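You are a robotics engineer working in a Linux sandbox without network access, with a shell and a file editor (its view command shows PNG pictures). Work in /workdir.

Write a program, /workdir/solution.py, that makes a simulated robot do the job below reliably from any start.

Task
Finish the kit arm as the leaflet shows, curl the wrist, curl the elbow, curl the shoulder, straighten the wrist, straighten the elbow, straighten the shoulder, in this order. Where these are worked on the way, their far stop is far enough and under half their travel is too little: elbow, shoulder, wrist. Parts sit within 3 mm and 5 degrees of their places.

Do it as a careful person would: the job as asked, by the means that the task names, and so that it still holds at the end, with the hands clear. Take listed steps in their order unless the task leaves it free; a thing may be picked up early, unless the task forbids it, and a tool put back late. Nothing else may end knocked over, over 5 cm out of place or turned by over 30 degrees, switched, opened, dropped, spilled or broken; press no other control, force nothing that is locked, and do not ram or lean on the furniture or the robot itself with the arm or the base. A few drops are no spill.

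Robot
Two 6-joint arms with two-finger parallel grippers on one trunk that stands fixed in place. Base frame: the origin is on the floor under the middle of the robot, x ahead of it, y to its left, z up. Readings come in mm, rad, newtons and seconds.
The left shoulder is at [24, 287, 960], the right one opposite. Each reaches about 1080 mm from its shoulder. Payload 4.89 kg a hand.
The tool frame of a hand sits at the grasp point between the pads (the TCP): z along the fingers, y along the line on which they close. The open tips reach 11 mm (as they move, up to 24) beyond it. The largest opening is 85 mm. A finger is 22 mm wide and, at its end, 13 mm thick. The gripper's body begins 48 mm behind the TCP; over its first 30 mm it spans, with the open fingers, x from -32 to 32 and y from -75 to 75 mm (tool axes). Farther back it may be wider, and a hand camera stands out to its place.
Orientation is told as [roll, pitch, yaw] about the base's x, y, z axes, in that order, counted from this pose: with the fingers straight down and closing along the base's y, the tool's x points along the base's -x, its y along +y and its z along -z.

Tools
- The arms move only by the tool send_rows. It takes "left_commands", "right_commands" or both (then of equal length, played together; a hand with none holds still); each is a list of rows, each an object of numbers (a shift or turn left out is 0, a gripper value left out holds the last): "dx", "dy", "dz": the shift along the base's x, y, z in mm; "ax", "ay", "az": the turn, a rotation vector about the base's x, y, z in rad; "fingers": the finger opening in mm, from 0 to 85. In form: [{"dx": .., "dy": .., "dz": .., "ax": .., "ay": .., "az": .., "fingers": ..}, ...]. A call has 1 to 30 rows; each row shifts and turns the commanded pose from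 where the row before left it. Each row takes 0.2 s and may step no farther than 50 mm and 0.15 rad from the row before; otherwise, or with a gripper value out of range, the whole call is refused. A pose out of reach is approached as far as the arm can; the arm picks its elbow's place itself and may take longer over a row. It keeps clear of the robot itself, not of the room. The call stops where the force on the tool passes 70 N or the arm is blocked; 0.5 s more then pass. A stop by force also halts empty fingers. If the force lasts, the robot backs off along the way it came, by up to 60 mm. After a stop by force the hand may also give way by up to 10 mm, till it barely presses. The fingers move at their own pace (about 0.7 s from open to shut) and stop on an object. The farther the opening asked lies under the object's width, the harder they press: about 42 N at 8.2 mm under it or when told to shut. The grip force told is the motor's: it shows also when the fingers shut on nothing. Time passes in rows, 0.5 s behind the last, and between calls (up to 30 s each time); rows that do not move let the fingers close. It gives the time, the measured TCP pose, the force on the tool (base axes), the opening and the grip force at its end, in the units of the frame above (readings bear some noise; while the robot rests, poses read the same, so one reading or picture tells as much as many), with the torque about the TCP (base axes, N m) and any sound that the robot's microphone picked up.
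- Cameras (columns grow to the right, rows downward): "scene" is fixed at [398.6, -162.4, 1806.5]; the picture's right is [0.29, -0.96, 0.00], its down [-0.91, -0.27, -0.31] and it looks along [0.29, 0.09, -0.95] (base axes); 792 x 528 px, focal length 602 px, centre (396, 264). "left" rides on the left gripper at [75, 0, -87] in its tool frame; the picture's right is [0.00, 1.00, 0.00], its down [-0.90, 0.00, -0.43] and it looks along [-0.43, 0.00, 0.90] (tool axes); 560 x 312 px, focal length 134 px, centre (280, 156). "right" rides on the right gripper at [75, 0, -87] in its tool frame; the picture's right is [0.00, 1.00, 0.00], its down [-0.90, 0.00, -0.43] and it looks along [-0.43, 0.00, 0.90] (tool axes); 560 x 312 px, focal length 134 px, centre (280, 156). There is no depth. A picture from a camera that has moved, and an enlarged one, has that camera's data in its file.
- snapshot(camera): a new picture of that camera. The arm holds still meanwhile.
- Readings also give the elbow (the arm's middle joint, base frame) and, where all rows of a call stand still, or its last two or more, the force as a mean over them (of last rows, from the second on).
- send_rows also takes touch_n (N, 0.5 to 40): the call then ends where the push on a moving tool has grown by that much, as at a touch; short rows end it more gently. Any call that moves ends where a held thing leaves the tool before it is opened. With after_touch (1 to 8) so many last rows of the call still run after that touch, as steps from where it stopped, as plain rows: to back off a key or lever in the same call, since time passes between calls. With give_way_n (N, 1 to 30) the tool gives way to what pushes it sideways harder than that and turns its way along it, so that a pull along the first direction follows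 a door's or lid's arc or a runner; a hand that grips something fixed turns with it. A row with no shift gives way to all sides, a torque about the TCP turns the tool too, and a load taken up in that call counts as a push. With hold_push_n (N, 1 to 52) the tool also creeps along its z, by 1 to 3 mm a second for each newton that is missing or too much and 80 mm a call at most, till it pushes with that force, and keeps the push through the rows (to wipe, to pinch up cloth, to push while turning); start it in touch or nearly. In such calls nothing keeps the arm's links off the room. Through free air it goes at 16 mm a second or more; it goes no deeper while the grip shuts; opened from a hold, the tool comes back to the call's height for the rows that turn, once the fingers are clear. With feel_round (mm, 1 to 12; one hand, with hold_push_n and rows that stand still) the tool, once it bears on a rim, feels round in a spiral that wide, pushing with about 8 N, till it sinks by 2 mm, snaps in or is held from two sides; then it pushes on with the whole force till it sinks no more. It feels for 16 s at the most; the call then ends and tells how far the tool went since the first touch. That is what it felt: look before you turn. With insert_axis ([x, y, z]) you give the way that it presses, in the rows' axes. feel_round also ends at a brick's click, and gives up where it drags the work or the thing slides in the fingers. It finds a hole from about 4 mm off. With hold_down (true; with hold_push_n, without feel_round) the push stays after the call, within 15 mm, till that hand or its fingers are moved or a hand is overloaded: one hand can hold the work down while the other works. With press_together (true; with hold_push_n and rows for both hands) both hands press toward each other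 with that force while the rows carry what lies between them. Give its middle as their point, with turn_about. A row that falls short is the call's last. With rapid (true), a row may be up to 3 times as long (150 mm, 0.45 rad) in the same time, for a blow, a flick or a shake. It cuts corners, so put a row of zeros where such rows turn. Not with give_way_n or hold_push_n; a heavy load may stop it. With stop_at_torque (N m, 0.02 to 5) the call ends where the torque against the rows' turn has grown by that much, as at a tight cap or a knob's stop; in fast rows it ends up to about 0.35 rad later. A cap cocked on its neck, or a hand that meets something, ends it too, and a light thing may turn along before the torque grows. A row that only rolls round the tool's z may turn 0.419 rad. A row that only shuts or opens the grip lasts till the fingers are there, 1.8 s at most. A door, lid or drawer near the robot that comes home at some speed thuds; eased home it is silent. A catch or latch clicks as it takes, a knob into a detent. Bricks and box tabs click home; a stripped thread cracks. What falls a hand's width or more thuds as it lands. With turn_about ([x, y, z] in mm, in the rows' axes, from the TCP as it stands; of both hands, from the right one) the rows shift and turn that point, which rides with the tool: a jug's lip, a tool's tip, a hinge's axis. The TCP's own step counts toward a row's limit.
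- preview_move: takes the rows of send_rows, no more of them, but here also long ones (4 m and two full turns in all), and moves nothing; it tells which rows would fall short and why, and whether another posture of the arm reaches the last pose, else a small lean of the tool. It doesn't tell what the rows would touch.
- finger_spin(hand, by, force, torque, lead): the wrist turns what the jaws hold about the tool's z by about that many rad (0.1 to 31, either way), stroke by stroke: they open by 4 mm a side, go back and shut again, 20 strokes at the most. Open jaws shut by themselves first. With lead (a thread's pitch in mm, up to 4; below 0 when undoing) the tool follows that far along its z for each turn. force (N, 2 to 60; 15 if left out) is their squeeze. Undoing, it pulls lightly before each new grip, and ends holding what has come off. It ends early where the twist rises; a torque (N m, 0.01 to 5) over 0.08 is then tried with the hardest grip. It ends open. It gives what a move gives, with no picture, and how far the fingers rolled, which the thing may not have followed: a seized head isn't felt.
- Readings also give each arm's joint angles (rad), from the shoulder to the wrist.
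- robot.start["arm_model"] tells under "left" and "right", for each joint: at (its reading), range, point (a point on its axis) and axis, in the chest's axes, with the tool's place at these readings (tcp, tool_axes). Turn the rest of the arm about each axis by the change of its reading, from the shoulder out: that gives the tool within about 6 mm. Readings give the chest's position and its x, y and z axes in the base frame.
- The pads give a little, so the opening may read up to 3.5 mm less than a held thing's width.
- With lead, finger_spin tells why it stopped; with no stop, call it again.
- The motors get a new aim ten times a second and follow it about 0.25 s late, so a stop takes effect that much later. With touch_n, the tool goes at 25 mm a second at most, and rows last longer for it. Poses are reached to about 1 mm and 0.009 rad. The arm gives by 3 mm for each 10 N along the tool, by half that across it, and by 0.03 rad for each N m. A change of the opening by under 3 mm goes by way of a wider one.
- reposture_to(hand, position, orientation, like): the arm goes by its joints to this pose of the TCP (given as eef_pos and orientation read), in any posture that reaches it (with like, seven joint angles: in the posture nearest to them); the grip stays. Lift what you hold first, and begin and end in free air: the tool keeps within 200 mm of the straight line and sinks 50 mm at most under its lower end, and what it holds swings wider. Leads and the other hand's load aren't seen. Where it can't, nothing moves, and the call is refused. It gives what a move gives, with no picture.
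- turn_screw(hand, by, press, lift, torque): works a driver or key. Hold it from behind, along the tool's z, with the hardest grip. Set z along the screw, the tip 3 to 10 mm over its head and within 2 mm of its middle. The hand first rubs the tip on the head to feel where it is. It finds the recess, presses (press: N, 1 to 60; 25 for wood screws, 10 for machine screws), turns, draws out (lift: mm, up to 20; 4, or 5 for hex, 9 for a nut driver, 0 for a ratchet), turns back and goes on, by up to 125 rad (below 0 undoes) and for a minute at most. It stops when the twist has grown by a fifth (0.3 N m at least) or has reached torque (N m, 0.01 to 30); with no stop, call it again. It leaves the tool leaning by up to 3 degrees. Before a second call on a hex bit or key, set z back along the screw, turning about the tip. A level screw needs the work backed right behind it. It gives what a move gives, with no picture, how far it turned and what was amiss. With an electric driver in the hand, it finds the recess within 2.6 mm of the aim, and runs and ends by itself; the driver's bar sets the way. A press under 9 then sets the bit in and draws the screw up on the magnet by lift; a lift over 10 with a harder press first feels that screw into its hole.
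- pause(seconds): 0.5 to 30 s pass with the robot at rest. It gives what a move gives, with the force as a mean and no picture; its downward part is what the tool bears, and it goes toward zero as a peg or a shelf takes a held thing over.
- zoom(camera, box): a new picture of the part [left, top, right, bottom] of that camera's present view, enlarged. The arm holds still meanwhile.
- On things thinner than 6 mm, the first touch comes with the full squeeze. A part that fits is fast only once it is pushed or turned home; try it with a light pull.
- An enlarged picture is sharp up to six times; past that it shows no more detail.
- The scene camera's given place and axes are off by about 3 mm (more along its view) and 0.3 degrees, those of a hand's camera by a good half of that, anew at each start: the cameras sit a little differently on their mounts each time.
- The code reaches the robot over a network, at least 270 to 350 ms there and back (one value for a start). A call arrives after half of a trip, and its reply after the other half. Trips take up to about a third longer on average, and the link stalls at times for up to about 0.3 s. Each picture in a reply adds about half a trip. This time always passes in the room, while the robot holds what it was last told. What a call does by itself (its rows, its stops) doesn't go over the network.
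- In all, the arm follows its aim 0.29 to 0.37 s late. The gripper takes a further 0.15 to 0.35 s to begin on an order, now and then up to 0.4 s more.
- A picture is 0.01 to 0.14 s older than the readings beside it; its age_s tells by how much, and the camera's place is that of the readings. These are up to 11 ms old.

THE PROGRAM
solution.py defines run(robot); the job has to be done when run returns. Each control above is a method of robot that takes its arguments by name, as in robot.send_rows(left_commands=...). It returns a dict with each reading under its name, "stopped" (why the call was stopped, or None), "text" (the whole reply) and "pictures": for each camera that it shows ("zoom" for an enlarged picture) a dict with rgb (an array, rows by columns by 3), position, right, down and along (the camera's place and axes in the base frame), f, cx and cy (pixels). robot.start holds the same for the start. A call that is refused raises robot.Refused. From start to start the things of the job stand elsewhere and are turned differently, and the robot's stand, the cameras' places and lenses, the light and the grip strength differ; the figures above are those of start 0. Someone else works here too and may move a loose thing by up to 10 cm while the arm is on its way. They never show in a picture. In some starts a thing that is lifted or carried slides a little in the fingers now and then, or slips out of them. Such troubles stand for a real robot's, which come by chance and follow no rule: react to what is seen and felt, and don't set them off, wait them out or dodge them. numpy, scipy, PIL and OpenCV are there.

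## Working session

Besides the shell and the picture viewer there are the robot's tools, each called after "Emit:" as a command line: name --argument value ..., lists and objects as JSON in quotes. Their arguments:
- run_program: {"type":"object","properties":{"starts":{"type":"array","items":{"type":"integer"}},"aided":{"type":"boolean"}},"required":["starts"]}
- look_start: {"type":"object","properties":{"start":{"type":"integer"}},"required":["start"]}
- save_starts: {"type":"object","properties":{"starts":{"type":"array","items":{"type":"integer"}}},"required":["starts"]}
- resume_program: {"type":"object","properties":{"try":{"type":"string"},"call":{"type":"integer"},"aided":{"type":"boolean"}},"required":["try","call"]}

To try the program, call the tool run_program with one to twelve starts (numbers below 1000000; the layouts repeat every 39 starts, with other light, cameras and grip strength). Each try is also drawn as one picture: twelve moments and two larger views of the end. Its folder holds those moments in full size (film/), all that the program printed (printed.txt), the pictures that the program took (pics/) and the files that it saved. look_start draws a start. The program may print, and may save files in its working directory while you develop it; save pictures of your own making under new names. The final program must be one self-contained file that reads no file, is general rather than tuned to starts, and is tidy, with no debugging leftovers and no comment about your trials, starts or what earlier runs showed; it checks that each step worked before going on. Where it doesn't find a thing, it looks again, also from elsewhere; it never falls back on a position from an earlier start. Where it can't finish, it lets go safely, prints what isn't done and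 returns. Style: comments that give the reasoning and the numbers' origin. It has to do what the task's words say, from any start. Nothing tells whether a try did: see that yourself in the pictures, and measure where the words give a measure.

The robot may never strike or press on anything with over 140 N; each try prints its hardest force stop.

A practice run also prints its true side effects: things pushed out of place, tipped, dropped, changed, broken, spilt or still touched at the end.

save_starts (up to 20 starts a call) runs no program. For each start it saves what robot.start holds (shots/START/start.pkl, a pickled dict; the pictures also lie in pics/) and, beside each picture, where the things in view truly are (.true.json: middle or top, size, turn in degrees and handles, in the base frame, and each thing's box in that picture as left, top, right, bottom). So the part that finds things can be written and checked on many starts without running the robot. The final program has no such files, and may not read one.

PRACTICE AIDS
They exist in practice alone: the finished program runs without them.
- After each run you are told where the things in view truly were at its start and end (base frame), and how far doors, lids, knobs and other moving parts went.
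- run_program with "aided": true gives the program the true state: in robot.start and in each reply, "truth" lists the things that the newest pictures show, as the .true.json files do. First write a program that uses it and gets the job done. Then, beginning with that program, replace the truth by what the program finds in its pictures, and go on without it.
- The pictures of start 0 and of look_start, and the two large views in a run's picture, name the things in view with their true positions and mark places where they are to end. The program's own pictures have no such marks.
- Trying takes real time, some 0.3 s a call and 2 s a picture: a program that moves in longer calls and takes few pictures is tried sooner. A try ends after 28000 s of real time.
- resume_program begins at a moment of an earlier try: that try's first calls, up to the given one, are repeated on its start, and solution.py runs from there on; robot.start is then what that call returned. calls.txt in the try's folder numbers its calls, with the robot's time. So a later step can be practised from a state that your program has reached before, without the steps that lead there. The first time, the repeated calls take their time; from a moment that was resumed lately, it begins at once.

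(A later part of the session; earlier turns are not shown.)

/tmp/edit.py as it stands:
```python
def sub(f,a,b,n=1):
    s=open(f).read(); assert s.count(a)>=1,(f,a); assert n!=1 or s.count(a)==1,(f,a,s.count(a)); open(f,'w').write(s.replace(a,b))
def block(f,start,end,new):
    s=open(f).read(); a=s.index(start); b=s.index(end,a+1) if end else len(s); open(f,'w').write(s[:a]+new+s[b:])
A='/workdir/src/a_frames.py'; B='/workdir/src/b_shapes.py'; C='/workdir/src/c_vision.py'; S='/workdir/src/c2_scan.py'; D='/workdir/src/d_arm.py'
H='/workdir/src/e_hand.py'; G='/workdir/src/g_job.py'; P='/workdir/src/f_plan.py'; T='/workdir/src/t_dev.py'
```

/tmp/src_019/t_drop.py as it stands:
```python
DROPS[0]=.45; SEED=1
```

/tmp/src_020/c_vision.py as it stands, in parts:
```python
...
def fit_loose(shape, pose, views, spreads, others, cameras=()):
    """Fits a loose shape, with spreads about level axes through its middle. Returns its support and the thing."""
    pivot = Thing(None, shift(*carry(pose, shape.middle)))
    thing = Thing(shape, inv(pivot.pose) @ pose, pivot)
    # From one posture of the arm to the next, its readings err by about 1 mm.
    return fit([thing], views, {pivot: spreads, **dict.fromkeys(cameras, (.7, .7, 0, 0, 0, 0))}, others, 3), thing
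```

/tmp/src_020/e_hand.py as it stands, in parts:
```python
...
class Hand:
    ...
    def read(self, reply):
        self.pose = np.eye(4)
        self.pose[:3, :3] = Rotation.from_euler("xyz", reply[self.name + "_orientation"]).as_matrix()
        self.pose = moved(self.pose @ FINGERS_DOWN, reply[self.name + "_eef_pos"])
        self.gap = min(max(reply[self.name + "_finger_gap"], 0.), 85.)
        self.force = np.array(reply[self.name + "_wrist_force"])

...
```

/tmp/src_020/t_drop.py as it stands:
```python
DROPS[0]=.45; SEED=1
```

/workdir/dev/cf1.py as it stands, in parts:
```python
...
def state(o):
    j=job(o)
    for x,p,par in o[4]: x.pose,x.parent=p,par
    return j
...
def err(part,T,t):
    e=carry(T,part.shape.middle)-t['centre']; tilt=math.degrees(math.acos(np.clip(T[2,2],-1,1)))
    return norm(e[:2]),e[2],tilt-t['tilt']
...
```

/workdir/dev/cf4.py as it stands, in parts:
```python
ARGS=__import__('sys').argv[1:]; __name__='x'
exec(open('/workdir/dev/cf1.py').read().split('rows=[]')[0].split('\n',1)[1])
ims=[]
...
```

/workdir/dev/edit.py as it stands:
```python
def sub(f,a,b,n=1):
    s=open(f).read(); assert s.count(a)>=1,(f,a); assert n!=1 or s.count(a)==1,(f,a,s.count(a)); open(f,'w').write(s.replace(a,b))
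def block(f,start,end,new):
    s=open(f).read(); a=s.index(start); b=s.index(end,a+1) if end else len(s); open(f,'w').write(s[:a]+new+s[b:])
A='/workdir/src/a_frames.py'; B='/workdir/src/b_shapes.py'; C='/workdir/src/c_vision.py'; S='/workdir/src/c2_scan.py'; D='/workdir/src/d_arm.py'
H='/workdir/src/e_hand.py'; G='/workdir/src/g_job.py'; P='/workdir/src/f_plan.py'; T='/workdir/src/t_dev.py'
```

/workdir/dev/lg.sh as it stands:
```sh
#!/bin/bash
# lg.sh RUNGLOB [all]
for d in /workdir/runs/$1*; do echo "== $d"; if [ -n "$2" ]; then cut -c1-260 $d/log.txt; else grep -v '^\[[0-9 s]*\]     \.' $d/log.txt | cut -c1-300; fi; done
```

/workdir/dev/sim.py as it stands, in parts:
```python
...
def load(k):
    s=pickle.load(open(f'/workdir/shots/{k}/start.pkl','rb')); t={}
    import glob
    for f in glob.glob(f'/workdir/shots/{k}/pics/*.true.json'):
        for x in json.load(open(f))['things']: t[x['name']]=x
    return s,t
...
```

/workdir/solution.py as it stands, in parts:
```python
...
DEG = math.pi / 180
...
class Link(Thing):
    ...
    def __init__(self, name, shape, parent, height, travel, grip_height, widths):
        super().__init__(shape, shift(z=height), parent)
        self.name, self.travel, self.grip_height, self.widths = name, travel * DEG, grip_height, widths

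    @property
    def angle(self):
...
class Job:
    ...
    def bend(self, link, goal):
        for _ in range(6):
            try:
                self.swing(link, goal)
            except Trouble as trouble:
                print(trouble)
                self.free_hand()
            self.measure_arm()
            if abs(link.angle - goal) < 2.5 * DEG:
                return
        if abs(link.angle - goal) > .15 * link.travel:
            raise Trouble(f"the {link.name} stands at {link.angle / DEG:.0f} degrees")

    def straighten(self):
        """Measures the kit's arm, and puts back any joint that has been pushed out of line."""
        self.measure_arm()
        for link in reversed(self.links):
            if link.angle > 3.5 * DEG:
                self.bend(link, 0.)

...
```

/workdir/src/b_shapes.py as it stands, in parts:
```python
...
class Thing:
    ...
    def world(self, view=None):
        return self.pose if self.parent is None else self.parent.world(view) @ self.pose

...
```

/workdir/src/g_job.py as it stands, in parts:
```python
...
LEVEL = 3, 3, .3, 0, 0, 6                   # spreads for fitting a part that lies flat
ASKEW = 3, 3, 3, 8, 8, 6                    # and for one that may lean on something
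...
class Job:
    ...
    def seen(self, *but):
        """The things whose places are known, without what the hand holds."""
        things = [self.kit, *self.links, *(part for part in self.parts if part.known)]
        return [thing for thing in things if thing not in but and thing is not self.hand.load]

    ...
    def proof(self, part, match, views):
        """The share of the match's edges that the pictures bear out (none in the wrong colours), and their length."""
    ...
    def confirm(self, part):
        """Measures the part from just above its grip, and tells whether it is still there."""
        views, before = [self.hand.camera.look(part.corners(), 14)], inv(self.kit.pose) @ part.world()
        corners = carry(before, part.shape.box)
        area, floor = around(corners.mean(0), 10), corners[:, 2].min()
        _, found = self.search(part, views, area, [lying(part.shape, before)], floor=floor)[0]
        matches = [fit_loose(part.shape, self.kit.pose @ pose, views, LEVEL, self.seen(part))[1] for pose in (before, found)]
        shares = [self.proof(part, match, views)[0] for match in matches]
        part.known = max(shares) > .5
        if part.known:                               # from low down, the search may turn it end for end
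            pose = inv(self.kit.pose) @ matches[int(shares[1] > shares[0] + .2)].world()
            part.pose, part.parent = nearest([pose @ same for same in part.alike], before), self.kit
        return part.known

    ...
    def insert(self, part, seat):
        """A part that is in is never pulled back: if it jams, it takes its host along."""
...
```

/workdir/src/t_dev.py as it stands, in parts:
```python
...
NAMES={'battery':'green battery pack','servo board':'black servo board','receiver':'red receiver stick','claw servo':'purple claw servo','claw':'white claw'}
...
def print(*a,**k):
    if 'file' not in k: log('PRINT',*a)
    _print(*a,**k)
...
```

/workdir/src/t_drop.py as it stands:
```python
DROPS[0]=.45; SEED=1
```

```bash
cd /workdir; cat > /tmp/a.py <<'EOF'
ARGS=[]; __name__='x'
exec(open('/workdir/dev/cf1.py').read().split('rows=[]')[0].split('\n',1)[1])
np.set_printoptions(suppress=True)
for f in sorted(glob.glob('/workdir/runs/0[12][09]_*/snap_*_confirm.pkl')):
    o=Un(open(f,'rb')).load(); part=o[7][0]; t=o[8].get(NAMES[part.name]); j=state(o); T0=part.world()
    if not t or abs(T0[2,:3]).max()>.999 or err(part,T0,t)[0]>10: continue
    o=load(f); part=o[7][0]; j=state(o); part.known=True; views=o[0][-1:]; out=[]
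    for sp in LEVEL,ASKEW,(3,3,3,3,3,6):
        m=fit_loose(part.shape,T0,views,sp,j.seen(part))[1]; out+=[np.round(err(part,m.world(),t),1),round(j.proof(part,m,views)[0],2)]
    print(f[16:-12].replace('start','').replace('snap_',''),part.name[-5:],t['tilt'],np.round(err(part,T0,t),1),*out)
EOF
python /tmp/a.py
```

```text
9_45/106 board 14 [ 0.6 -0.   0.6] [ 0.7 -0.3  0.6] 0.78 [ 0.7 -0.8  0.7] 0.79 [ 0.7 -0.8  0.7] 0.79
9_48/065 ttery 168 [ 0.5 -1.4 -0.9] [ 0.1 -0.9 -0.9] 0.91 [ 0.8 -0.1 -0.4] 0.9 [ 0.8 -0.  -0.5] 0.9
9_48/351 board 17 [ 0.6 -1.2 -0.3] [ 0.6 -0.7 -0.3] 0.88 [0.3 0.5 0.2] 0.89 [0.3 0.5 0.2] 0.89
9_50/113 ttery 7 [ 0.6 -0.3 -0.1] [ 0.2 -0.5 -0.1] 0.91 [ 0.4 -0.6  0.9] 0.93 [ 0.4 -0.6  0.9] 0.93
9_52/076 ttery 180 [  1.1  11.9 -48.4] [  4.3  11.7 -48.4] 0.0 [  3.   11.7 -51.4] 0.0 [  3.6  11.6 -49.4] 0.0
9_53/115 eiver 0 [0.2 0.7 4.3] [0.2 0.4 4.3] 0.71 [ 1.2 -2.1  1. ] 0.94 [ 1.2 -2.1  1.2] 0.94
9_53/117 eiver 0 [0.5 0.6 4.3] [0.5 0.5 4.3] 0.85 [ 1.5 -2.4  1. ] 0.92 [ 1.5 -2.2  0.8] 0.92
9_55/129 board 10 [ 0.4  1.5 -0.2] [ 0.4  0.9 -0.2] 0.81 [0.6 0.2 0.2] 0.86 [0.6 0.2 0.2] 0.86
9_55/363 eiver 0 [ 2.7  4.2 11.1] [ 2.   4.2 11.1] 0.28 [ 2.2  6.4 15.3] 0.31 [ 2.4  7.  11.9] 0.26
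0_40/194 eiver 150 [   2.1   -3.3 -120.1] [   2.    -3.4 -120.1] 0.0 [   2.1   -3.  -119.6] 0.0 [   2.1   -3.1 -119.6] 0.0
0_40/243 eiver 153 [   0.4   -3.3 -149.4] [   0.6   -3.5 -149.4] 0.0 [   1.3   -3.5 -126.5] 0.0 [   0.4   -4.8 -149.7] 0.0
0_40/252 eiver 153 [  0.4   0.3 -21.7] [  0.9   0.4 -21.7] 0.35 [ 0.2 -0.9  1.5] 0.92 [  0.9  -1.1 -18.1] 0.46
0_40/254 eiver 153 [  3.1   0.2 -21.7] [  1.5  -0.  -21.7] 0.62 [  1.6  -2.5 -22.5] 0.6 [  1.6  -2.6 -22.3] 0.63
0_40/263 eiver 153 [1.  0.1 4. ] [ 0.1 -0.3  4. ] 0.79 [ 0.4 -0.8  9.4] 0.67 [ 0.4 -0.5  8.9] 0.65
0_85/095 board 10 [ 0.9 -0.6 -0.5] [ 0.6 -0.5 -0.5] 0.87 [ 0.4 -0.1 -0.4] 0.87 [ 0.4 -0.2 -0.4] 0.87
0_88/181 ttery 158 [ 0.8 -1.9 -0.1] [ 1.  -1.2 -0.1] 0.84 [ 0.6 -0.3  3.4] 0.84 [ 0.6 -0.3  3.4] 0.84
0_88/308 board 14 [ 0.6 -1.   1.2] [ 0.6 -0.9  1.2] 0.88 [ 0.6 -0.9  1. ] 0.88 [ 0.6 -0.9  1. ] 0.88
0_88/361 board 29 [ 0.3 -0.2 -0.1] [ 0.8 -0.1 -0.1] 0.92 [ 0.8 -0.2  0.6] 0.94 [ 0.8 -0.2  0.5] 0.94
```

```bash
cd /workdir; cat > /tmp/e1.py <<'EOF'
import sys; sys.path.insert(0,'/workdir/dev')
from edit import *
sub(G,'''        matches = [fit_loose(part.shape, self.kit.pose @ pose, views, LEVEL, self.seen(part))[1] for pose in (before, found)]
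''','''        spreads = LEVEL if abs(before[2, :3]).max() > .999 else ASKEW
        matches = [fit_loose(part.shape, self.kit.pose @ pose, views, spreads, self.seen(part))[1]
                   for pose in (before, found)]
''')
EOF
python /tmp/e1.py; dev/lg.sh 020_start86 | grep -v 'search\|free_hand\|locate\|changed_areas' | cut -c1-150 | tail -32; grep -h 'PRINT' runs/020_*/log.txt | grep -v 'test drop' | sed 's/^[^P]*PRINT//' | cut -c1-90 | sort | uniq -c | sort -rn
```

```text
[366 936s]   bend plan wrist left w30 to 50 z=[ 0.98  0.   -0.17]
[374 958s] swing wrist ->  angles -0.1/0.0 0.2/1.9 50.0/50.0  cpu 1
[377 962s] measure_arm ->  angles -0.2/0.0 2.3/1.9 49.3/50.0 share 0.68 ov105-106 cpu 2
[377 962s]   bend plan elbow left w33 to 80 z=[-0.   -0.64 -0.77]
[383 986s] swing elbow ->  angles -0.2/1.6 80.0/75.5 49.3/50.0  cpu 1
[386 990s] measure_arm ->  angles 1.3/1.6 75.4/75.5 49.9/50.0 share 0.52 ov107-108 cpu 3
[386 990s]   bend plan elbow left w33 to 80 z=[-0.   -0.64 -0.77]
[392 1009s] swing elbow ->  angles 1.3/1.9 80.0/80.0 49.9/50.0  cpu 0
[395 1013s] measure_arm ->  angles 1.6/1.9 79.9/80.0 50.1/50.0 share 0.55 ov109-110 cpu 3
[395 1013s]   bend plan shoulder left w26 to 30 z=[ 0.94  0.   -0.34]
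[401 1032s] swing shoulder ->  angles 30.0/28.9 79.9/80.0 50.1/50.0  cpu 1
[404 1035s] measure_arm ->  angles 28.7/28.9 79.6/80.0 50.5/50.0 share 0.63 ov111-112 cpu 3
[404 1035s]   bend plan wrist left w22 to 0 z=[-0.   -0.94  0.34]
[412 1059s] swing wrist ->  angles 28.7/29.5 79.6/78.0 0.0/1.5  cpu 1
[415 1063s] measure_arm ->  angles 29.3/29.5 77.6/78.0 2.3/1.5 share 0.59 ov113-114 cpu 3
[415 1063s]   bend plan elbow left w33 to 0 z=[-0.   -0.87 -0.5 ]
[423 1090s] swing elbow ->  angles 29.3/27.7 0.0/5.1 2.3/2.2  cpu 1
[426 1094s] measure_arm ->  angles 27.6/27.7 5.1/5.1 2.2/2.2 share 0.59 ov115-116 cpu 3
[426 1094s]   bend plan elbow left w19 to 0 z=[ 0.94  0.   -0.34]
[435 1115s] swing elbow ->  angles 27.6/26.9 0.0/0.0 2.2/2.4  cpu 0
[438 1117s] measure_arm ->  angles 26.7/26.9 0.2/0.0 2.3/2.4 share 0.57 ov117-118 cpu 3
[438 1117s]   bend plan shoulder left w26 to 0 z=[ 0.94  0.   -0.34]
[444 1137s] swing shoulder ->  angles 0.0/1.1 0.2/0.1 2.3/2.6  cpu 0
[447 1139s] measure_arm ->  angles 0.9/1.1 0.5/0.1 2.1/2.6 share 0.75 ov119-120 cpu 2
[449 1146s] check_seat battery left ->  True at -0.2 0.2 -0.3 | 0.6 -1.1 -0.0 err [0.9 0.  0.3] yaw 0.0 tilt 1/0 ev 0.73 share 0.78 ov121-121 cpu 0
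[450 1146s] check_seat servo board left ->  True at 0.0 0.0 0.0 | 0.0 0.0 0.0 err [ 0.4 -0.1  0.1] yaw 0.1 tilt 0/0 ev 0.80 share 0.82 ov122-122 cpu 0
[451 1146s] check_seat receiver left ->  True at 0.0 0.0 0.0 | 0.0 0.0 0.0 err [ 0.2 -0.4 -0.1] yaw 0.1 tilt 0/0 ev 0.70 share 0.80 ov123-123 cpu 0
[454 1152s] measure_arm ->  angles 0.9/1.1 0.5/0.1 2.2/2.6 share 0.71 ov124-125 cpu 3
[455 1152s] check_seat claw left ->  True at 0.0 0.0 0.0 | 0.0 0.0 0.0 err [ 0.6 -0.7 -0.5] yaw 0.2 tilt 4/4 ev 0.56 share 0.58 ov126-126 cpu 0
[455 1152s] check_parts ->  True  cpu 5
[456 1159s] PRINT done
[456 1159s] real 1957 cpu 397
      9  done
      7  the claw servo looks different each time
      5  the receiver is no longer where it was
      5  the claw servo is not to be seen
      4  the servo board is no longer where it was
      3  there is no way to grip the claw servo
      3  stopped: the kit could not be finished
      2  not done: fit the claw servo, fit the claw, curl the wrist, curl the elbow, curl the shou
      1  the left hand was stopped: stopped in row 9 (left hand): the force on the tool changed by
      1  the left hand was stopped: stopped in row 5 (left hand): the held thing left the tool; th
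      1  the left hand was stopped: stopped in row 27 (left hand): the held thing left the tool; t
      1  the left hand was stopped: stopped in row 14 (left hand): the held thing left the tool; t
      1  the left hand was stopped: stopped in row 11 (left hand): the held thing left the tool; t
      1  the claw does not sit in its place
      1  the battery is not to be seen
      1  not done: fit the receiver, fit the claw servo, fit the claw, curl the wrist, curl the el
```

```bash
cd /workdir; for d in runs/01[89]_* runs/020_*; do grep -q 'PRINT done' $d/log.txt && echo $(basename $d | sed 's/_start/:/') $(grep measure_arm $d/log.txt | tail -1 | grep -o 'angles.*share' | sed 's/angles//;s/share//') sw$(grep -c '] swing' $d/log.txt); done | paste - - ; dev/lg.sh 020_start86 all | grep -B6 -A3 'PRINT.*row 9' | cut -c1-230
```

```text
018:0 0.5/0.6 0.3/0.1 0.8/1.1 sw7	018:10 0.6/0.6 0.2/0.1 0.8/1.1 sw10
018:12 0.1/0.0 0.7/0.7 0.9/0.9 sw6	018:15 -0.1/0.0 0.3/0.1 0.7/1.1 sw7
018:18 0.0/0.1 0.4/0.1 0.5/0.9 sw6	018:3 0.1/0.0 2.1/2.0 0.6/0.9 sw6
018:4 0.0/-0.0 0.1/0.1 1.0/1.1 sw7	018:7 0.9/0.9 0.3/0.1 0.6/1.1 sw7
019:41 -0.0/0.0 -0.3/0.0 1.9/0.0 sw8	019:45 0.0/0.0 0.3/0.1 0.7/1.1 sw7
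019:47 0.0/0.0 0.3/0.1 0.7/1.0 sw8	019:48 0.1/0.0 -0.0/0.1 1.2/1.1 sw7
019:50 -0.0/0.0 0.1/0.1 1.0/1.1 sw8	020:44 -0.1/-0.0 0.3/-0.0 -0.4/-0.0 sw8
020:52 0.0/0.0 0.1/0.1 0.8/0.8 sw6	020:53 -0.1/0.0 0.1/0.1 0.8/0.9 sw6
020:80 -0.1/0.0 0.2/0.1 0.7/0.9 sw6	020:81 -0.1/0.0 1.3/1.0 0.5/0.9 sw6
020:85 0.1/0.0 0.2/0.1 0.6/0.8 sw6	020:86 0.9/1.1 0.5/0.1 2.2/2.6 sw8
020:90 -0.1/0.0 1.3/1.1 0.5/0.9 sw6	020:95 0.1/0.0 0.1/0.1 0.7/1.1 sw8
[150 457s] plan servo board ->  left w60/72 t[60, 65] h4.0/-7 REGRIP  cpu 2
[151 462s]     . l 2  71.7 [647.5, 332.1, 793.2] F [0.2, 0.6, -0.2] T [0.0, -0.01, -0.06] gap 71.9 0.0  
[152 462s]   search servo board 3.1s [(1.41, 681, 289, 751, -1.0), (1.4, 681, 289, 751, -1.0), (0.55, 683, 292, 751, -1.0), (0.53, 682, 294, 751, -1.0)] true [683.0, 287.0, 751.0]
[152 462s] confirm servo board ->  True err [-1.8  1.7  0.5] yaw 0.1 tilt 180/180 share 0.10 ov54-54 cpu 1
[153 466s]     . l 10 {'touch_n': 6}  [666.1, 308.1, 775.1] F [-0.5, -0.6, 1.6] T [0.06, -0.1, 0.04] gap 72.8 0.1 stopped in row 9 (left hand): the force on the tool changed by as much as was asked; the commanded pose now lies on 
[153 466s] pick_up servo board -> FAIL Trouble("the left hand was stopped: stopped in row 9 (left hand): the force on the tool changed by as much as was asked; the commanded pose now lies on the row's line, as far along as the too
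[153 466s] PRINT the left hand was stopped: stopped in row 9 (left hand): the force on the tool changed by as much as was asked; the commanded pose now lies on the row's line, as far along as the tool got
[154 469s]     . l 4 {'touch_n': 15}  [636.4, 345.9, 801.3] F [-0.6, 0.2, 0.4] T [0.01, 0.0, -0.03] gap 72.8 0.0  
[154 469s] free_hand ->    cpu 0
[155 474s]     . l 20  85.0 [299.9, 411.2, 1198.8] F [0.3, 0.4, -0.6] T [-0.01, -0.03, 0.06] gap 85.1 0.1  
```

```bash
cd /workdir; cat > /tmp/e1.py <<'EOF'
import sys; sys.path.insert(0,'/workdir/dev')
from edit import *
sub(G,'''        self.name, self.travel, self.grip_height, self.widths = name, travel * DEG, grip_height, widths
''','''        self.name, self.travel, self.grip_height, self.widths = name, travel * DEG, grip_height, widths
        self.tolerance = min(self.travel / 20, 2 * DEG)      # angles are measured to about 0.5 degrees
''')
sub(G,"if abs(link.angle - goal) < 2.5 * DEG:","if abs(link.angle - goal) < link.tolerance:")
sub(G,"if link.angle > 3.5 * DEG:","if link.angle > link.tolerance + .5 * DEG:")
EOF
python /tmp/e1.py; echo 'DROPS[0]=.45; SEED=2' > src/t_drop.py; dev/build.sh t_dev.py t_drop.py; python -c "import ast;ast.parse(open('solution.py').read())"
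```

```text
(no output)
```

Emit:
run_program --starts '[118,119,121,122,123,125,126,128,130,133,134,136]' --aided true

```text
start 118: the program ran to its end; ended at 1135 s after 425 calls; force stops 0; side effects: none; picture: runs/021_start118/film.png
truly, at the start (base frame, mm): green battery pack middle [636.0, 168.0, 751.0], turned -90.0 degrees; black servo board middle [479.0, 3.0, 751.0], turned -140.0 degrees; red receiver stick middle [474.0, -205.0, 751.0], turned -14.0 degrees; purple claw servo middle [378.0, -66.0, 758.0], turned 139.0 degrees; white claw middle [441.0, -61.0, 768.0], turned -153.0 degrees; wrist middle [571.0, -76.0, 997.0], turned to 0.0 degrees (shut 0.0, open 50.0); elbow middle [571.0, -76.0, 948.0], turned to 0.0 degrees (shut 0.0, open 80.0); shoulder middle [571.0, -76.0, 872.0], turned to 0.0 degrees (shut 0.0, open 30.0)
truly, at the end (base frame, mm): green battery pack middle [674.0, -30.0, 757.0], turned 45.0 degrees; black servo board middle [621.0, 23.0, 763.0], turned -135.0 degrees; red receiver stick middle [617.0, 18.0, 775.0], turned 45.0 degrees; purple claw servo middle [571.0, -77.0, 1015.0], turned 45.0 degrees; white claw middle [570.0, -77.0, 1043.0], turned 45.0 degrees; wrist middle [571.0, -77.0, 997.0], turned to 0.9 degrees (shut 0.0, open 50.0); elbow middle [571.0, -77.0, 948.0], turned to 0.1 degrees (shut 0.0, open 80.0); shoulder middle [571.0, -76.0, 872.0], turned to 0.0 degrees (shut 0.0, open 30.0)
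truly, parts that move: wrist turns from 0 (shut) to 50 (open) degrees: 0 at the start, 0 to 50 on the way, 0.9 at the end; elbow turns from 0 (shut) to 80 (open) degrees: 0 at the start, 0 to 80 on the way, 0.1 at the end; shoulder turns from 0 (shut) to 30 (open) degrees: 0 at the start, 0 to 30 on the way, 0 at the end
the left hand was stopped: test drop
the left hand was stopped: test drop
the left hand was stopped: test drop
the left hand was stopped: test drop
done

start 119: the program ran to its end; ended at 1271 s after 549 calls; force stops 0; side effects: kit servo on the floor; picture: runs/021_start119/film.png
truly, at the start (base frame, mm): green battery pack middle [531.0, 77.0, 751.0], turned -118.0 degrees; black servo board middle [684.0, 242.0, 751.0], turned 161.0 degrees; red receiver stick middle [454.0, 49.0, 750.0], turned -106.0 degrees; purple claw servo middle [598.0, 110.0, 758.0], turned 117.0 degrees; white claw middle [457.0, -20.0, 768.0], turned 111.0 degrees; wrist middle [642.0, -6.0, 997.0], turned to 0.0 degrees (shut 0.0, open 50.0); elbow middle [642.0, -6.0, 948.0], turned to 0.0 degrees (shut 0.0, open 80.0); shoulder middle [642.0, -6.0, 872.0], turned to 0.0 degrees (shut 0.0, open 30.0)
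truly, at the end (base frame, mm): green battery pack middle [745.0, 40.0, 757.0], turned -135.0 degrees; black servo board middle [692.0, 93.0, 763.0], turned -135.0 degrees; red receiver stick middle [688.0, 89.0, 774.0], turned 45.0 degrees; purple claw servo middle [381.0, 639.0, 6.0], turned 51.0 degrees; white claw middle [457.0, -20.0, 768.0], turned 111.0 degrees; wrist middle [642.0, -6.0, 997.0], turned to 0.0 degrees (shut 0.0, open 50.0); elbow middle [642.0, -6.0, 948.0], turned to 0.0 degrees (shut 0.0, open 80.0); shoulder middle [642.0, -6.0, 872.0], turned to 0.0 degrees (shut 0.0, open 30.0)
truly, parts that move: wrist turns from 0 (shut) to 50 (open) degrees: 0 at the start, 0 to 0 on the way, 0 at the end; elbow turns from 0 (shut) to 80 (open) degrees: 0 at the start, 0 to 0 on the way, 0 at the end; shoulder turns from 0 (shut) to 30 (open) degrees: 0 at the start, 0 to 0 on the way, 0 at the end
the left hand was stopped: stopped in row 1 (left hand): the held thing left the tool; the commanded pose is now the measured one
the left hand was stopped: test drop
the left hand was stopped: test drop
the claw servo is not to be seen
the claw servo is not to be seen
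the claw servo is not to be seen
the claw servo is not to be seen
the claw servo is not to be seen
stopped: the kit could not be finished
not done: fit the claw servo, fit the claw, curl the wrist, curl the elbow, curl the shoulder, straighten the wrist, straighten the elbow, straighten the shoulder

start 121: the program ran to its end; ended at 837 s after 365 calls; force stops 0; side effects: none; picture: runs/021_start121/film.png
truly, at the start (base frame, mm): green battery pack middle [912.0, 84.0, 751.0], turned -20.0 degrees; black servo board middle [691.0, -53.0, 751.0], turned 63.0 degrees; red receiver stick middle [857.0, 165.0, 750.0], turned -94.0 degrees; purple claw servo middle [734.0, 8.0, 758.0], turned 129.0 degrees; white claw middle [737.0, -196.0, 769.0], turned 167.0 degrees; wrist middle [819.0, -112.0, 997.0], turned to 0.0 degrees (shut 0.0, open 50.0); elbow middle [819.0, -112.0, 948.0], turned to 0.0 degrees (shut 0.0, open 80.0); shoulder middle [819.0, -112.0, 872.0], turned to 0.0 degrees (shut 0.0, open 30.0)
truly, at the end (base frame, mm): green battery pack middle [921.0, -66.0, 757.0], turned 45.0 degrees; black servo board middle [868.0, -13.0, 763.0], turned -135.0 degrees; red receiver stick middle [864.0, -17.0, 775.0], turned -135.0 degrees; purple claw servo middle [819.0, -112.0, 1015.0], turned -135.0 degrees; white claw middle [819.0, -112.0, 1043.0], turned -135.0 degrees; wrist middle [819.0, -112.0, 997.0], turned to -0.0 degrees (shut 0.0, open 50.0); elbow middle [819.0, -112.0, 948.0], turned to -0.0 degrees (shut 0.0, open 80.0); shoulder middle [819.0, -112.0, 872.0], turned to -0.0 degrees (shut 0.0, open 30.0)
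truly, parts that move: wrist turns from 0 (shut) to 50 (open) degrees: 0 at the start, 0 to 50 on the way, -0 at the end; elbow turns from 0 (shut) to 80 (open) degrees: 0 at the start, 0 to 80 on the way, -0 at the end; shoulder turns from 0 (shut) to 30 (open) degrees: 0 at the start, 0 to 30 on the way, -0 at the end
the left hand was stopped: test drop
the left hand was stopped: test drop
the right hand was stopped: test drop
done

start 122: the program ran to its end; ended at 918 s after 380 calls; force stops 0; side effects: none; picture: runs/021_start122/film.png
truly, at the start (base frame, mm): green battery pack middle [453.0, -109.0, 752.0], turned 97.0 degrees; black servo board middle [717.0, 220.0, 751.0], turned 25.0 degrees; red receiver stick middle [640.0, 157.0, 750.0], turned 53.0 degrees; purple claw servo middle [390.0, -13.0, 758.0], turned -5.0 degrees; white claw middle [532.0, 75.0, 768.0], turned -84.0 degrees; wrist middle [642.0, -6.0, 997.0], turned to 0.0 degrees (shut 0.0, open 50.0); elbow middle [642.0, -6.0, 948.0], turned to 0.0 degrees (shut 0.0, open 80.0); shoulder middle [642.0, -6.0, 872.0], turned to 0.0 degrees (shut 0.0, open 30.0)
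truly, at the end (base frame, mm): green battery pack middle [745.0, 41.0, 757.0], turned -135.0 degrees; black servo board middle [692.0, 93.0, 763.0], turned -135.0 degrees; red receiver stick middle [688.0, 89.0, 774.0], turned 45.0 degrees; purple claw servo middle [642.0, -6.0, 1015.0], turned 45.0 degrees; white claw middle [641.0, -7.0, 1043.0], turned 45.0 degrees; wrist middle [642.0, -6.0, 997.0], turned to 0.8 degrees (shut 0.0, open 50.0); elbow middle [642.0, -6.0, 948.0], turned to 0.1 degrees (shut 0.0, open 80.0); shoulder middle [642.0, -6.0, 872.0], turned to 0.0 degrees (shut 0.0, open 30.0)
truly, parts that move: wrist turns from 0 (shut) to 50 (open) degrees: 0 at the start, 0 to 50 on the way, 0.8 at the end; elbow turns from 0 (shut) to 80 (open) degrees: 0 at the start, 0 to 80 on the way, 0.1 at the end; shoulder turns from 0 (shut) to 30 (open) degrees: 0 at the start, 0 to 30 on the way, 0 at the end
the left hand was stopped: test drop
the battery did not come up
the left hand was stopped: test drop
the left hand was stopped: test drop
the left hand was stopped: test drop
done

start 123: the program ran to its end; ended at 752 s after 316 calls; force stops 0; side effects: none; picture: runs/021_start123/film.png
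truly, at the start (base frame, mm): green battery pack middle [657.0, 48.0, 751.0], turned -145.0 degrees; black servo board middle [833.0, 87.0, 751.0], turned 30.0 degrees; red receiver stick middle [562.0, -133.0, 750.0], turned 12.0 degrees; purple claw servo middle [506.0, -127.0, 758.0], turned -127.0 degrees; white claw middle [598.0, -218.0, 769.0], turned 36.0 degrees; wrist middle [748.0, -112.0, 997.0], turned to 0.0 degrees (shut 0.0, open 50.0); elbow middle [748.0, -112.0, 948.0], turned to 0.0 degrees (shut 0.0, open 80.0); shoulder middle [748.0, -112.0, 872.0], turned to 0.0 degrees (shut 0.0, open 30.0)
truly, at the end (base frame, mm): green battery pack middle [850.0, -66.0, 757.0], turned 45.0 degrees; black servo board middle [798.0, -13.0, 763.0], turned -134.0 degrees; red receiver stick middle [794.0, -17.0, 775.0], turned 45.0 degrees; purple claw servo middle [748.0, -112.0, 1015.0], turned -135.0 degrees; white claw middle [747.0, -113.0, 1043.0], turned 45.0 degrees; wrist middle [748.0, -112.0, 997.0], turned to 1.1 degrees (shut 0.0, open 50.0); elbow middle [748.0, -112.0, 948.0], turned to 0.1 degrees (shut 0.0, open 80.0); shoulder middle [748.0, -112.0, 872.0], turned to 0.0 degrees (shut 0.0, open 30.0)
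truly, parts that move: wrist turns from 0 (shut) to 50 (open) degrees: 0 at the start, 0 to 50 on the way, 1.1 at the end; elbow turns from 0 (shut) to 80 (open) degrees: 0 at the start, 0 to 80 on the way, 0.1 at the end; shoulder turns from 0 (shut) to 30 (open) degrees: 0 at the start, 0 to 30 on the way, 0 at the end
the left hand was stopped: test drop
the battery is no longer where it was
done

start 125: the program ran to its end; ended at 1706 s after 643 calls; force stops 0; side effects: none; picture: runs/021_start125/film.png
truly, at the start (base frame, mm): green battery pack middle [540.0, 181.0, 751.0], turned -46.0 degrees; black servo board middle [663.0, 255.0, 751.0], turned 110.0 degrees; red receiver stick middle [517.0, -84.0, 751.0], turned 170.0 degrees; purple claw servo middle [474.0, 118.0, 758.0], turned -166.0 degrees; white claw middle [419.0, 45.0, 768.0], turned -177.0 degrees; wrist middle [607.0, 30.0, 997.0], turned to 0.0 degrees (shut 0.0, open 50.0); elbow middle [607.0, 30.0, 948.0], turned to 0.0 degrees (shut 0.0, open 80.0); shoulder middle [607.0, 30.0, 872.0], turned to 0.0 degrees (shut 0.0, open 30.0); kit arm leaflet middle [741.0, -158.0, 875.0], turned -131.0 degrees
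truly, at the end (base frame, mm): green battery pack middle [710.0, 75.0, 757.0], turned -135.0 degrees; black servo board middle [656.0, 129.0, 763.0], turned -135.0 degrees; red receiver stick middle [652.0, 125.0, 774.0], turned 45.0 degrees; purple claw servo middle [606.0, 29.0, 1015.0], turned -135.0 degrees; white claw middle [606.0, 29.0, 1043.0], turned -135.0 degrees; wrist middle [606.0, 29.0, 997.0], turned to 0.8 degrees (shut 0.0, open 50.0); elbow middle [607.0, 30.0, 948.0], turned to 0.1 degrees (shut 0.0, open 80.0); shoulder middle [607.0, 30.0, 872.0], turned to 0.0 degrees (shut 0.0, open 30.0)
truly, parts that move: wrist turns from 0 (shut) to 50 (open) degrees: 0 at the start, 0 to 50 on the way, 0.8 at the end; elbow turns from 0 (shut) to 80 (open) degrees: 0 at the start, 0 to 80 on the way, 0.1 at the end; shoulder turns from 0 (shut) to 30 (open) degrees: 0 at the start, 0 to 30 on the way, 0 at the end
the left hand was stopped: test drop
the left hand was stopped: stopped in row 15 (left hand): the held thing left the tool; the commanded pose is now the measured one
the left hand was stopped: stopped in row 16 (left hand): the held thing left the tool; the commanded pose is now the measured one
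the left hand was stopped: test drop
the left hand was stopped: stopped in row 8 (left hand): the held thing left the tool; the commanded pose is now the measured one
the left hand was stopped: test drop
the claw did not come up
done

start 126: the program ran to its end; ended at 1201 s after 442 calls; force stops 0; side effects: none; picture: runs/021_start126/film.png
truly, at the start (base frame, mm): green battery pack middle [404.0, -58.0, 751.0], turned -58.0 degrees; black servo board middle [442.0, 219.0, 751.0], turned 65.0 degrees; red receiver stick middle [411.0, -184.0, 750.0], turned 122.0 degrees; purple claw servo middle [390.0, -248.0, 758.0], turned 101.0 degrees; white claw middle [478.0, -112.0, 768.0], turned -89.0 degrees; wrist middle [558.0, 0.0, 997.0], turned to 0.0 degrees (shut 0.0, open 50.0); elbow middle [558.0, 0.0, 948.0], turned to 0.0 degrees (shut 0.0, open 80.0); shoulder middle [558.0, 0.0, 872.0], turned to 0.0 degrees (shut 0.0, open 30.0)
truly, at the end (base frame, mm): green battery pack middle [598.0, 105.0, 757.0], turned -90.0 degrees; black servo board middle [523.0, 105.0, 763.0], turned -90.0 degrees; red receiver stick middle [523.0, 99.0, 775.0], turned -90.0 degrees; purple claw servo middle [558.0, -1.0, 1015.0], turned 90.0 degrees; white claw middle [558.0, -1.0, 1043.0], turned 90.0 degrees; wrist middle [558.0, -1.0, 997.0], turned to 0.9 degrees (shut 0.0, open 50.0); elbow middle [558.0, 0.0, 948.0], turned to 0.2 degrees (shut 0.0, open 80.0); shoulder middle [558.0, 0.0, 872.0], turned to -0.0 degrees (shut 0.0, open 30.0)
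truly, parts that move: wrist turns from 0 (shut) to 50 (open) degrees: 0 at the start, 0 to 50 on the way, 0.9 at the end; elbow turns from 0 (shut) to 80 (open) degrees: 0 at the start, 0 to 80 on the way, 0.2 at the end; shoulder turns from 0 (shut) to 30 (open) degrees: 0 at the start, 0 to 30 on the way, -0 at the end
the left hand was stopped: test drop
the left hand was stopped: test drop
the left hand was stopped: test drop
the right hand was stopped: test drop
done

start 128: the program ran to its end; ended at 775 s after 223 calls; force stops 0; side effects: none; picture: runs/021_start128/film.png
truly, at the start (base frame, mm): green battery pack middle [720.0, 67.0, 751.0], turned -67.0 degrees; black servo board middle [975.0, 105.0, 751.0], turned -5.0 degrees; red receiver stick middle [668.0, -184.0, 751.0], turned 12.0 degrees; purple claw servo middle [616.0, -51.0, 758.0], turned 151.0 degrees; white claw middle [669.0, -18.0, 768.0], turned 176.0 degrees; wrist middle [819.0, -41.0, 997.0], turned to 0.0 degrees (shut 0.0, open 50.0); elbow middle [819.0, -41.0, 948.0], turned to 0.0 degrees (shut 0.0, open 80.0); shoulder middle [819.0, -41.0, 872.0], turned to 0.0 degrees (shut 0.0, open 30.0)
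truly, at the end (base frame, mm): green battery pack middle [936.0, 152.0, 751.0], turned 93.0 degrees; black servo board middle [1003.0, 103.0, 751.0], turned -18.0 degrees; red receiver stick middle [668.0, -184.0, 751.0], turned 12.0 degrees; purple claw servo middle [616.0, -51.0, 758.0], turned 151.0 degrees; white claw middle [669.0, -18.0, 768.0], turned 176.0 degrees; wrist middle [819.0, -41.0, 997.0], turned to 0.0 degrees (shut 0.0, open 50.0); elbow middle [819.0, -41.0, 948.0], turned to 0.0 degrees (shut 0.0, open 80.0); shoulder middle [819.0, -41.0, 872.0], turned to 0.0 degrees (shut 0.0, open 30.0)
truly, parts that move: wrist turns from 0 (shut) to 50 (open) degrees: 0 at the start, 0 to 0 on the way, 0 at the end; elbow turns from 0 (shut) to 80 (open) degrees: 0 at the start, 0 to 0 on the way, 0 at the end; shoulder turns from 0 (shut) to 30 (open) degrees: 0 at the start, 0 to 0 on the way, 0 at the end
the left hand was stopped: test drop
the battery is no longer where it was
the battery is no longer where it was
the battery is no longer where it was
the battery is no longer where it was
the battery is no longer where it was
stopped: the kit could not be finished
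not done: fit the battery, fit the servo board, fit the receiver, fit the claw servo, fit the claw, curl the wrist, curl the elbow, curl the shoulder, straighten the wrist, straighten the elbow, straighten the shoulder

start 130: the program ran to its end; ended at 623 s after 279 calls; force stops 0; side effects: none; picture: runs/021_start130/film.png
truly, at the start (base frame, mm): green battery pack middle [676.0, 93.0, 751.0], turned 112.0 degrees; black servo board middle [895.0, 129.0, 751.0], turned 141.0 degrees; red receiver stick middle [622.0, -205.0, 751.0], turned -17.0 degrees; purple claw servo middle [637.0, 27.0, 758.0], turned -73.0 degrees; white claw middle [537.0, -13.0, 768.0], turned 48.0 degrees; wrist middle [748.0, -41.0, 997.0], turned to 0.0 degrees (shut 0.0, open 50.0); elbow middle [748.0, -41.0, 948.0], turned to 0.0 degrees (shut 0.0, open 80.0); shoulder middle [748.0, -41.0, 872.0], turned to 0.0 degrees (shut 0.0, open 30.0)
truly, at the end (base frame, mm): green battery pack middle [850.0, 5.0, 757.0], turned -135.0 degrees; black servo board middle [797.0, 58.0, 763.0], turned -135.0 degrees; red receiver stick middle [793.0, 54.0, 775.0], turned -135.0 degrees; purple claw servo middle [746.0, -43.0, 1015.0], turned 45.0 degrees; white claw middle [745.0, -44.0, 1043.0], turned -135.0 degrees; wrist middle [747.0, -43.0, 997.0], turned to 0.9 degrees (shut 0.0, open 50.0); elbow middle [748.0, -42.0, 948.0], turned to 1.4 degrees (shut 0.0, open 80.0); shoulder middle [748.0, -41.0, 872.0], turned to 0.0 degrees (shut 0.0, open 30.0)
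truly, parts that move: wrist turns from 0 (shut) to 50 (open) degrees: 0 at the start, 0 to 50 on the way, 0.9 at the end; elbow turns from 0 (shut) to 80 (open) degrees: 0 at the start, 0 to 80 on the way, 1.4 at the end; shoulder turns from 0 (shut) to 30 (open) degrees: 0 at the start, 0 to 30 on the way, 0 at the end
the left hand was stopped: test drop
done

start 133: the program ran to its end; ended at 1460 s after 573 calls; force stops 0; side effects: kit servo on the floor; picture: runs/021_start133/film.png
truly, at the start (base frame, mm): green battery pack middle [610.0, -59.0, 751.0], turned 16.0 degrees; black servo board middle [866.0, 200.0, 751.0], turned -95.0 degrees; red receiver stick middle [692.0, 7.0, 750.0], turned 99.0 degrees; purple claw servo middle [753.0, 18.0, 758.0], turned 36.0 degrees; white claw middle [782.0, 141.0, 768.0], turned 58.0 degrees; wrist middle [819.0, -41.0, 997.0], turned to 0.0 degrees (shut 0.0, open 50.0); elbow middle [819.0, -41.0, 948.0], turned to 0.0 degrees (shut 0.0, open 80.0); shoulder middle [819.0, -41.0, 872.0], turned to 0.0 degrees (shut 0.0, open 30.0)
truly, at the end (base frame, mm): green battery pack middle [921.0, 5.0, 757.0], turned -135.0 degrees; black servo board middle [868.0, 58.0, 763.0], turned -135.0 degrees; red receiver stick middle [864.0, 53.0, 774.0], turned 45.0 degrees; white claw middle [782.0, 141.0, 768.0], turned 58.0 degrees; wrist middle [819.0, -41.0, 997.0], turned to 0.0 degrees (shut 0.0, open 50.0); elbow middle [819.0, -41.0, 948.0], turned to 0.0 degrees (shut 0.0, open 80.0); shoulder middle [819.0, -41.0, 872.0], turned to 0.0 degrees (shut 0.0, open 30.0)
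truly, parts that move: wrist turns from 0 (shut) to 50 (open) degrees: 0 at the start, 0 to 0 on the way, 0 at the end; elbow turns from 0 (shut) to 80 (open) degrees: 0 at the start, 0 to 0 on the way, 0 at the end; shoulder turns from 0 (shut) to 30 (open) degrees: 0 at the start, 0 to 0 on the way, 0 at the end
the left hand was stopped: test drop
the claw servo is not to be seen
the claw servo is not to be seen
the claw servo is not to be seen
the claw servo is not to be seen
the claw servo is not to be seen
stopped: the kit could not be finished
not done: fit the claw servo, fit the claw, curl the wrist, curl the elbow, curl the shoulder, straighten the wrist, straighten the elbow, straighten the shoulder

start 134: the program ran to its end; ended at 1103 s after 412 calls; force stops 0; side effects: none; picture: runs/021_start134/film.png
truly, at the start (base frame, mm): green battery pack middle [563.0, -161.0, 751.0], turned 36.0 degrees; black servo board middle [570.0, 104.0, 751.0], turned 129.0 degrees; red receiver stick middle [741.0, -277.0, 751.0], turned 169.0 degrees; purple claw servo middle [558.0, -233.0, 758.0], turned 108.0 degrees; white claw middle [735.0, -229.0, 769.0], turned -91.0 degrees; wrist middle [708.0, -50.0, 997.0], turned to 0.0 degrees (shut 0.0, open 50.0); elbow middle [708.0, -50.0, 948.0], turned to 0.0 degrees (shut 0.0, open 80.0); shoulder middle [708.0, -50.0, 872.0], turned to 0.0 degrees (shut 0.0, open 30.0)
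truly, at the end (base frame, mm): green battery pack middle [748.0, 55.0, 757.0], turned 90.0 degrees; black servo board middle [673.0, 55.0, 763.0], turned -90.0 degrees; red receiver stick middle [673.0, 49.0, 774.0], turned -90.0 degrees; purple claw servo middle [708.0, -51.0, 1015.0], turned 90.0 degrees; white claw middle [708.0, -51.0, 1043.0], turned -90.0 degrees; wrist middle [708.0, -50.0, 997.0], turned to 0.8 degrees (shut 0.0, open 50.0); elbow middle [708.0, -50.0, 948.0], turned to 0.1 degrees (shut 0.0, open 80.0); shoulder middle [708.0, -50.0, 872.0], turned to 0.0 degrees (shut 0.0, open 30.0)
truly, parts that move: wrist turns from 0 (shut) to 50 (open) degrees: 0 at the start, 0 to 50 on the way, 0.8 at the end; elbow turns from 0 (shut) to 80 (open) degrees: 0 at the start, 0 to 80 on the way, 0.1 at the end; shoulder turns from 0 (shut) to 30 (open) degrees: 0 at the start, 0 to 30 on the way, 0 at the end
the left hand was stopped: test drop
the right hand was stopped: test drop
the right hand was stopped: stopped in row 13 (right hand): the held thing left the tool; the commanded pose is now the measured one
the right hand was stopped: test drop
done

start 136: the program ran to its end; ended at 815 s after 360 calls; force stops 0; side effects: none; picture: runs/021_start136/film.png
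truly, at the start (base frame, mm): green battery pack middle [391.0, 79.0, 751.0], turned -100.0 degrees; black servo board middle [423.0, 225.0, 751.0], turned 178.0 degrees; red receiver stick middle [446.0, -122.0, 750.0], turned -53.0 degrees; purple claw servo middle [570.0, -226.0, 759.0], turned 107.0 degrees; white claw middle [495.0, -246.0, 769.0], turned -23.0 degrees; wrist middle [558.0, 0.0, 997.0], turned to 0.0 degrees (shut 0.0, open 50.0); elbow middle [558.0, 0.0, 948.0], turned to 0.0 degrees (shut 0.0, open 80.0); shoulder middle [558.0, 0.0, 872.0], turned to 0.0 degrees (shut 0.0, open 30.0)
truly, at the end (base frame, mm): green battery pack middle [598.0, 105.0, 757.0], turned -89.0 degrees; black servo board middle [523.0, 105.0, 763.0], turned -90.0 degrees; red receiver stick middle [523.0, 98.0, 775.0], turned -90.0 degrees; purple claw servo middle [558.0, -1.0, 1015.0], turned 90.0 degrees; white claw middle [558.0, -1.0, 1043.0], turned -90.0 degrees; wrist middle [558.0, 0.0, 997.0], turned to 0.9 degrees (shut 0.0, open 50.0); elbow middle [558.0, 0.0, 948.0], turned to 0.1 degrees (shut 0.0, open 80.0); shoulder middle [558.0, 0.0, 872.0], turned to 0.0 degrees (shut 0.0, open 30.0)
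truly, parts that move: wrist turns from 0 (shut) to 50 (open) degrees: 0 at the start, 0 to 50 on the way, 0.9 at the end; elbow turns from 0 (shut) to 80 (open) degrees: 0 at the start, 0 to 80 on the way, 0.1 at the end; shoulder turns from 0 (shut) to 30 (open) degrees: 0 at the start, 0 to 30 on the way, 0 at the end
the left hand was stopped: test drop
the left hand was stopped: test drop
the left hand was stopped: test drop
done
```

```bash
cd /workdir; dev/lg.sh 021_start128 | grep -v 'search\|free_hand\|locate\|changed_areas' | cut -c1-170 | sed -n 7,22p; for s in 119 133; do dev/lg.sh 021_start$s all | grep -B7 -A2 'TEST DROP claw servo' | cut -c1-150; done
```

```text
[23 58s] confirm battery ->  True err [-0.7 -0.4 -0. ] yaw 0.3 tilt 0/0 share 0.66 ov15-15 cpu 1
[28 70s] pick_up battery ->  gap 68.1  cpu 0
[28 70s] TEST DROP battery 24 44 [835. 113. 856.]
[30 80s] PRINT the left hand was stopped: test drop
[48 116s] inspect battery ->  False err [-88.7 -38.4  89. ] yaw 28.4 tilt 40/180 col 0.00 share 0.08 ov22-23 cpu 13
[52 138s] inspect battery ->  False err [-88.7 -38.4  89. ] yaw 28.4 tilt 40/180 col 0.34 share 0.35 ov24-25 cpu 12
[57 167s] inspect battery ->  False err [-88.7 -38.4  89. ] yaw 28.4 tilt 40/180 col 0.00 share 0.21 ov26-27 cpu 12
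[66 194s] inspect battery ->  True err [ 0.8 -0.8  0.1] yaw -0.1 tilt 180/180 col 0.45 share 0.06 ov28-29 cpu 11
[66 194s] plan battery ->  left w68/80 t[50, 75] h-4.2/17 REGRIP  cpu 3
[68 211s] confirm battery ->  False err [ 0.8 -0.8  0.1] yaw -0.1 tilt 180/180 share 0.38 ov30-30 cpu 1
[68 211s] PRINT the battery is no longer where it was
[84 246s] inspect battery ->  False err [ 0.8 -0.8  0.1] yaw -0.1 tilt 180/180 col 0.00 share 0.22 ov37-38 cpu 14
[89 277s] inspect battery ->  False err [ 0.8 -0.8  0.1] yaw -0.1 tilt 180/180 col 0.03 share 0.11 ov39-40 cpu 13
[93 297s] inspect battery ->  False err [ 0.8 -0.8  0.1] yaw -0.1 tilt 180/180 col 0.72 share 0.15 ov41-42 cpu 14
[102 325s] inspect battery ->  True err [ 1.1 -0.1 -0.2] yaw 0.1 tilt 180/180 col 0.83 share 0.22 ov43-44 cpu 12
[102 325s] plan battery ->  left w68/80 t[50, 75] h-4.2/17 REGRIP  cpu 3
[130 294s] confirm claw servo ->  True err [ 0.1 -0.4 -0.3] yaw 0.7 tilt 0/0 share 0.68 ov35-35 cpu 1
[131 298s]     . l 10 {'touch_n': 6}  [597.7, 109.5, 781.9] F [0.0, -0.2, 0.8] T [-0.02, -0.01, 0.01] gap 24.1 0.0  
[132 299s]     . l 1   [597.8, 109.4, 778.9] F [0.4, -0.1, -0.8] T [0.01, 0.02, -0.01] gap 24.1 0.1  
[133 300s]     . l 1   [598.7, 109.4, 777.9] F [-0.2, 0.4, -0.2] T [-0.02, 0.02, -0.03] gap 24.1 0.0  
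[134 302s]     . l 3  0.0 [598.8, 109.4, 778.0] F [0.1, 0.2, 0.3] T [-0.01, 0.04, 0.0] gap 12.5 35.2  
[135 306s]     . l 13 {'touch_n': 8}  [598.6, 109.3, 840.6] F [-0.7, 0.0, -0.1] T [0.0, 0.0, 0.0] gap 12.5 34.4  
[135 306s] pick_up claw servo ->  gap 12.5  cpu 0
[135 306s] TEST DROP claw servo 3 14 [611.  78. 940.]
[136 309s]     . l 6   [617.5, 61.9, 990.7] F [0.4, 0.0, 0.0] T [0.0, 0.04, -0.01] gap 20.1 0.0  heard: thud
[137 311s]     . l 3  0.0 [617.6, 62.0, 990.6] F [-0.2, 0.2, -0.7] T [0.03, -0.01, 0.03] gap 0.0 27.4  heard: thud
[105 224s] confirm claw servo ->  True err [ 0.8 -1.3 -0.7] yaw -0.5 tilt 0/0 share 0.72 ov26-26 cpu 1
[106 228s]     . l 10 {'touch_n': 6}  [747.1, 21.8, 784.2] F [-0.3, 0.4, 0.0] T [-0.01, -0.03, -0.01] gap 34.8 0.0  
[107 229s]     . l 1   [749.0, 21.0, 781.1] F [-0.3, -0.1, 0.5] T [0.0, 0.01, 0.0] gap 34.8 0.1  
[108 230s]     . l 1   [750.2, 22.6, 780.4] F [0.4, 0.7, -0.3] T [0.01, -0.01, 0.02] gap 34.8 0.1  
[109 233s]     . l 3  0.0 [750.2, 22.7, 780.5] F [0.5, 0.6, 0.6] T [0.02, -0.02, -0.02] gap 22.7 43.8  
[110 236s]     . l 13 {'touch_n': 8}  [749.3, 22.9, 842.7] F [-0.1, 0.4, -0.6] T [-0.03, 0.02, -0.01] gap 22.7 44.0  
[110 236s] pick_up claw servo ->  gap 22.7  cpu 0
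[110 236s] TEST DROP claw servo 7 13 [ 790.    6. 1040.]
[111 240s]     . l 10   [814.0, -19.4, 1065.6] F [0.5, -1.1, 0.1] T [-0.03, 0.01, 0.03] gap 30.9 0.0  heard: thud, thud
[112 242s]     . l 3  0.0 [814.2, -19.1, 1065.5] F [0.0, 0.7, -0.1] T [0.02, -0.03, 0.0] gap 0.1 35.2  
```

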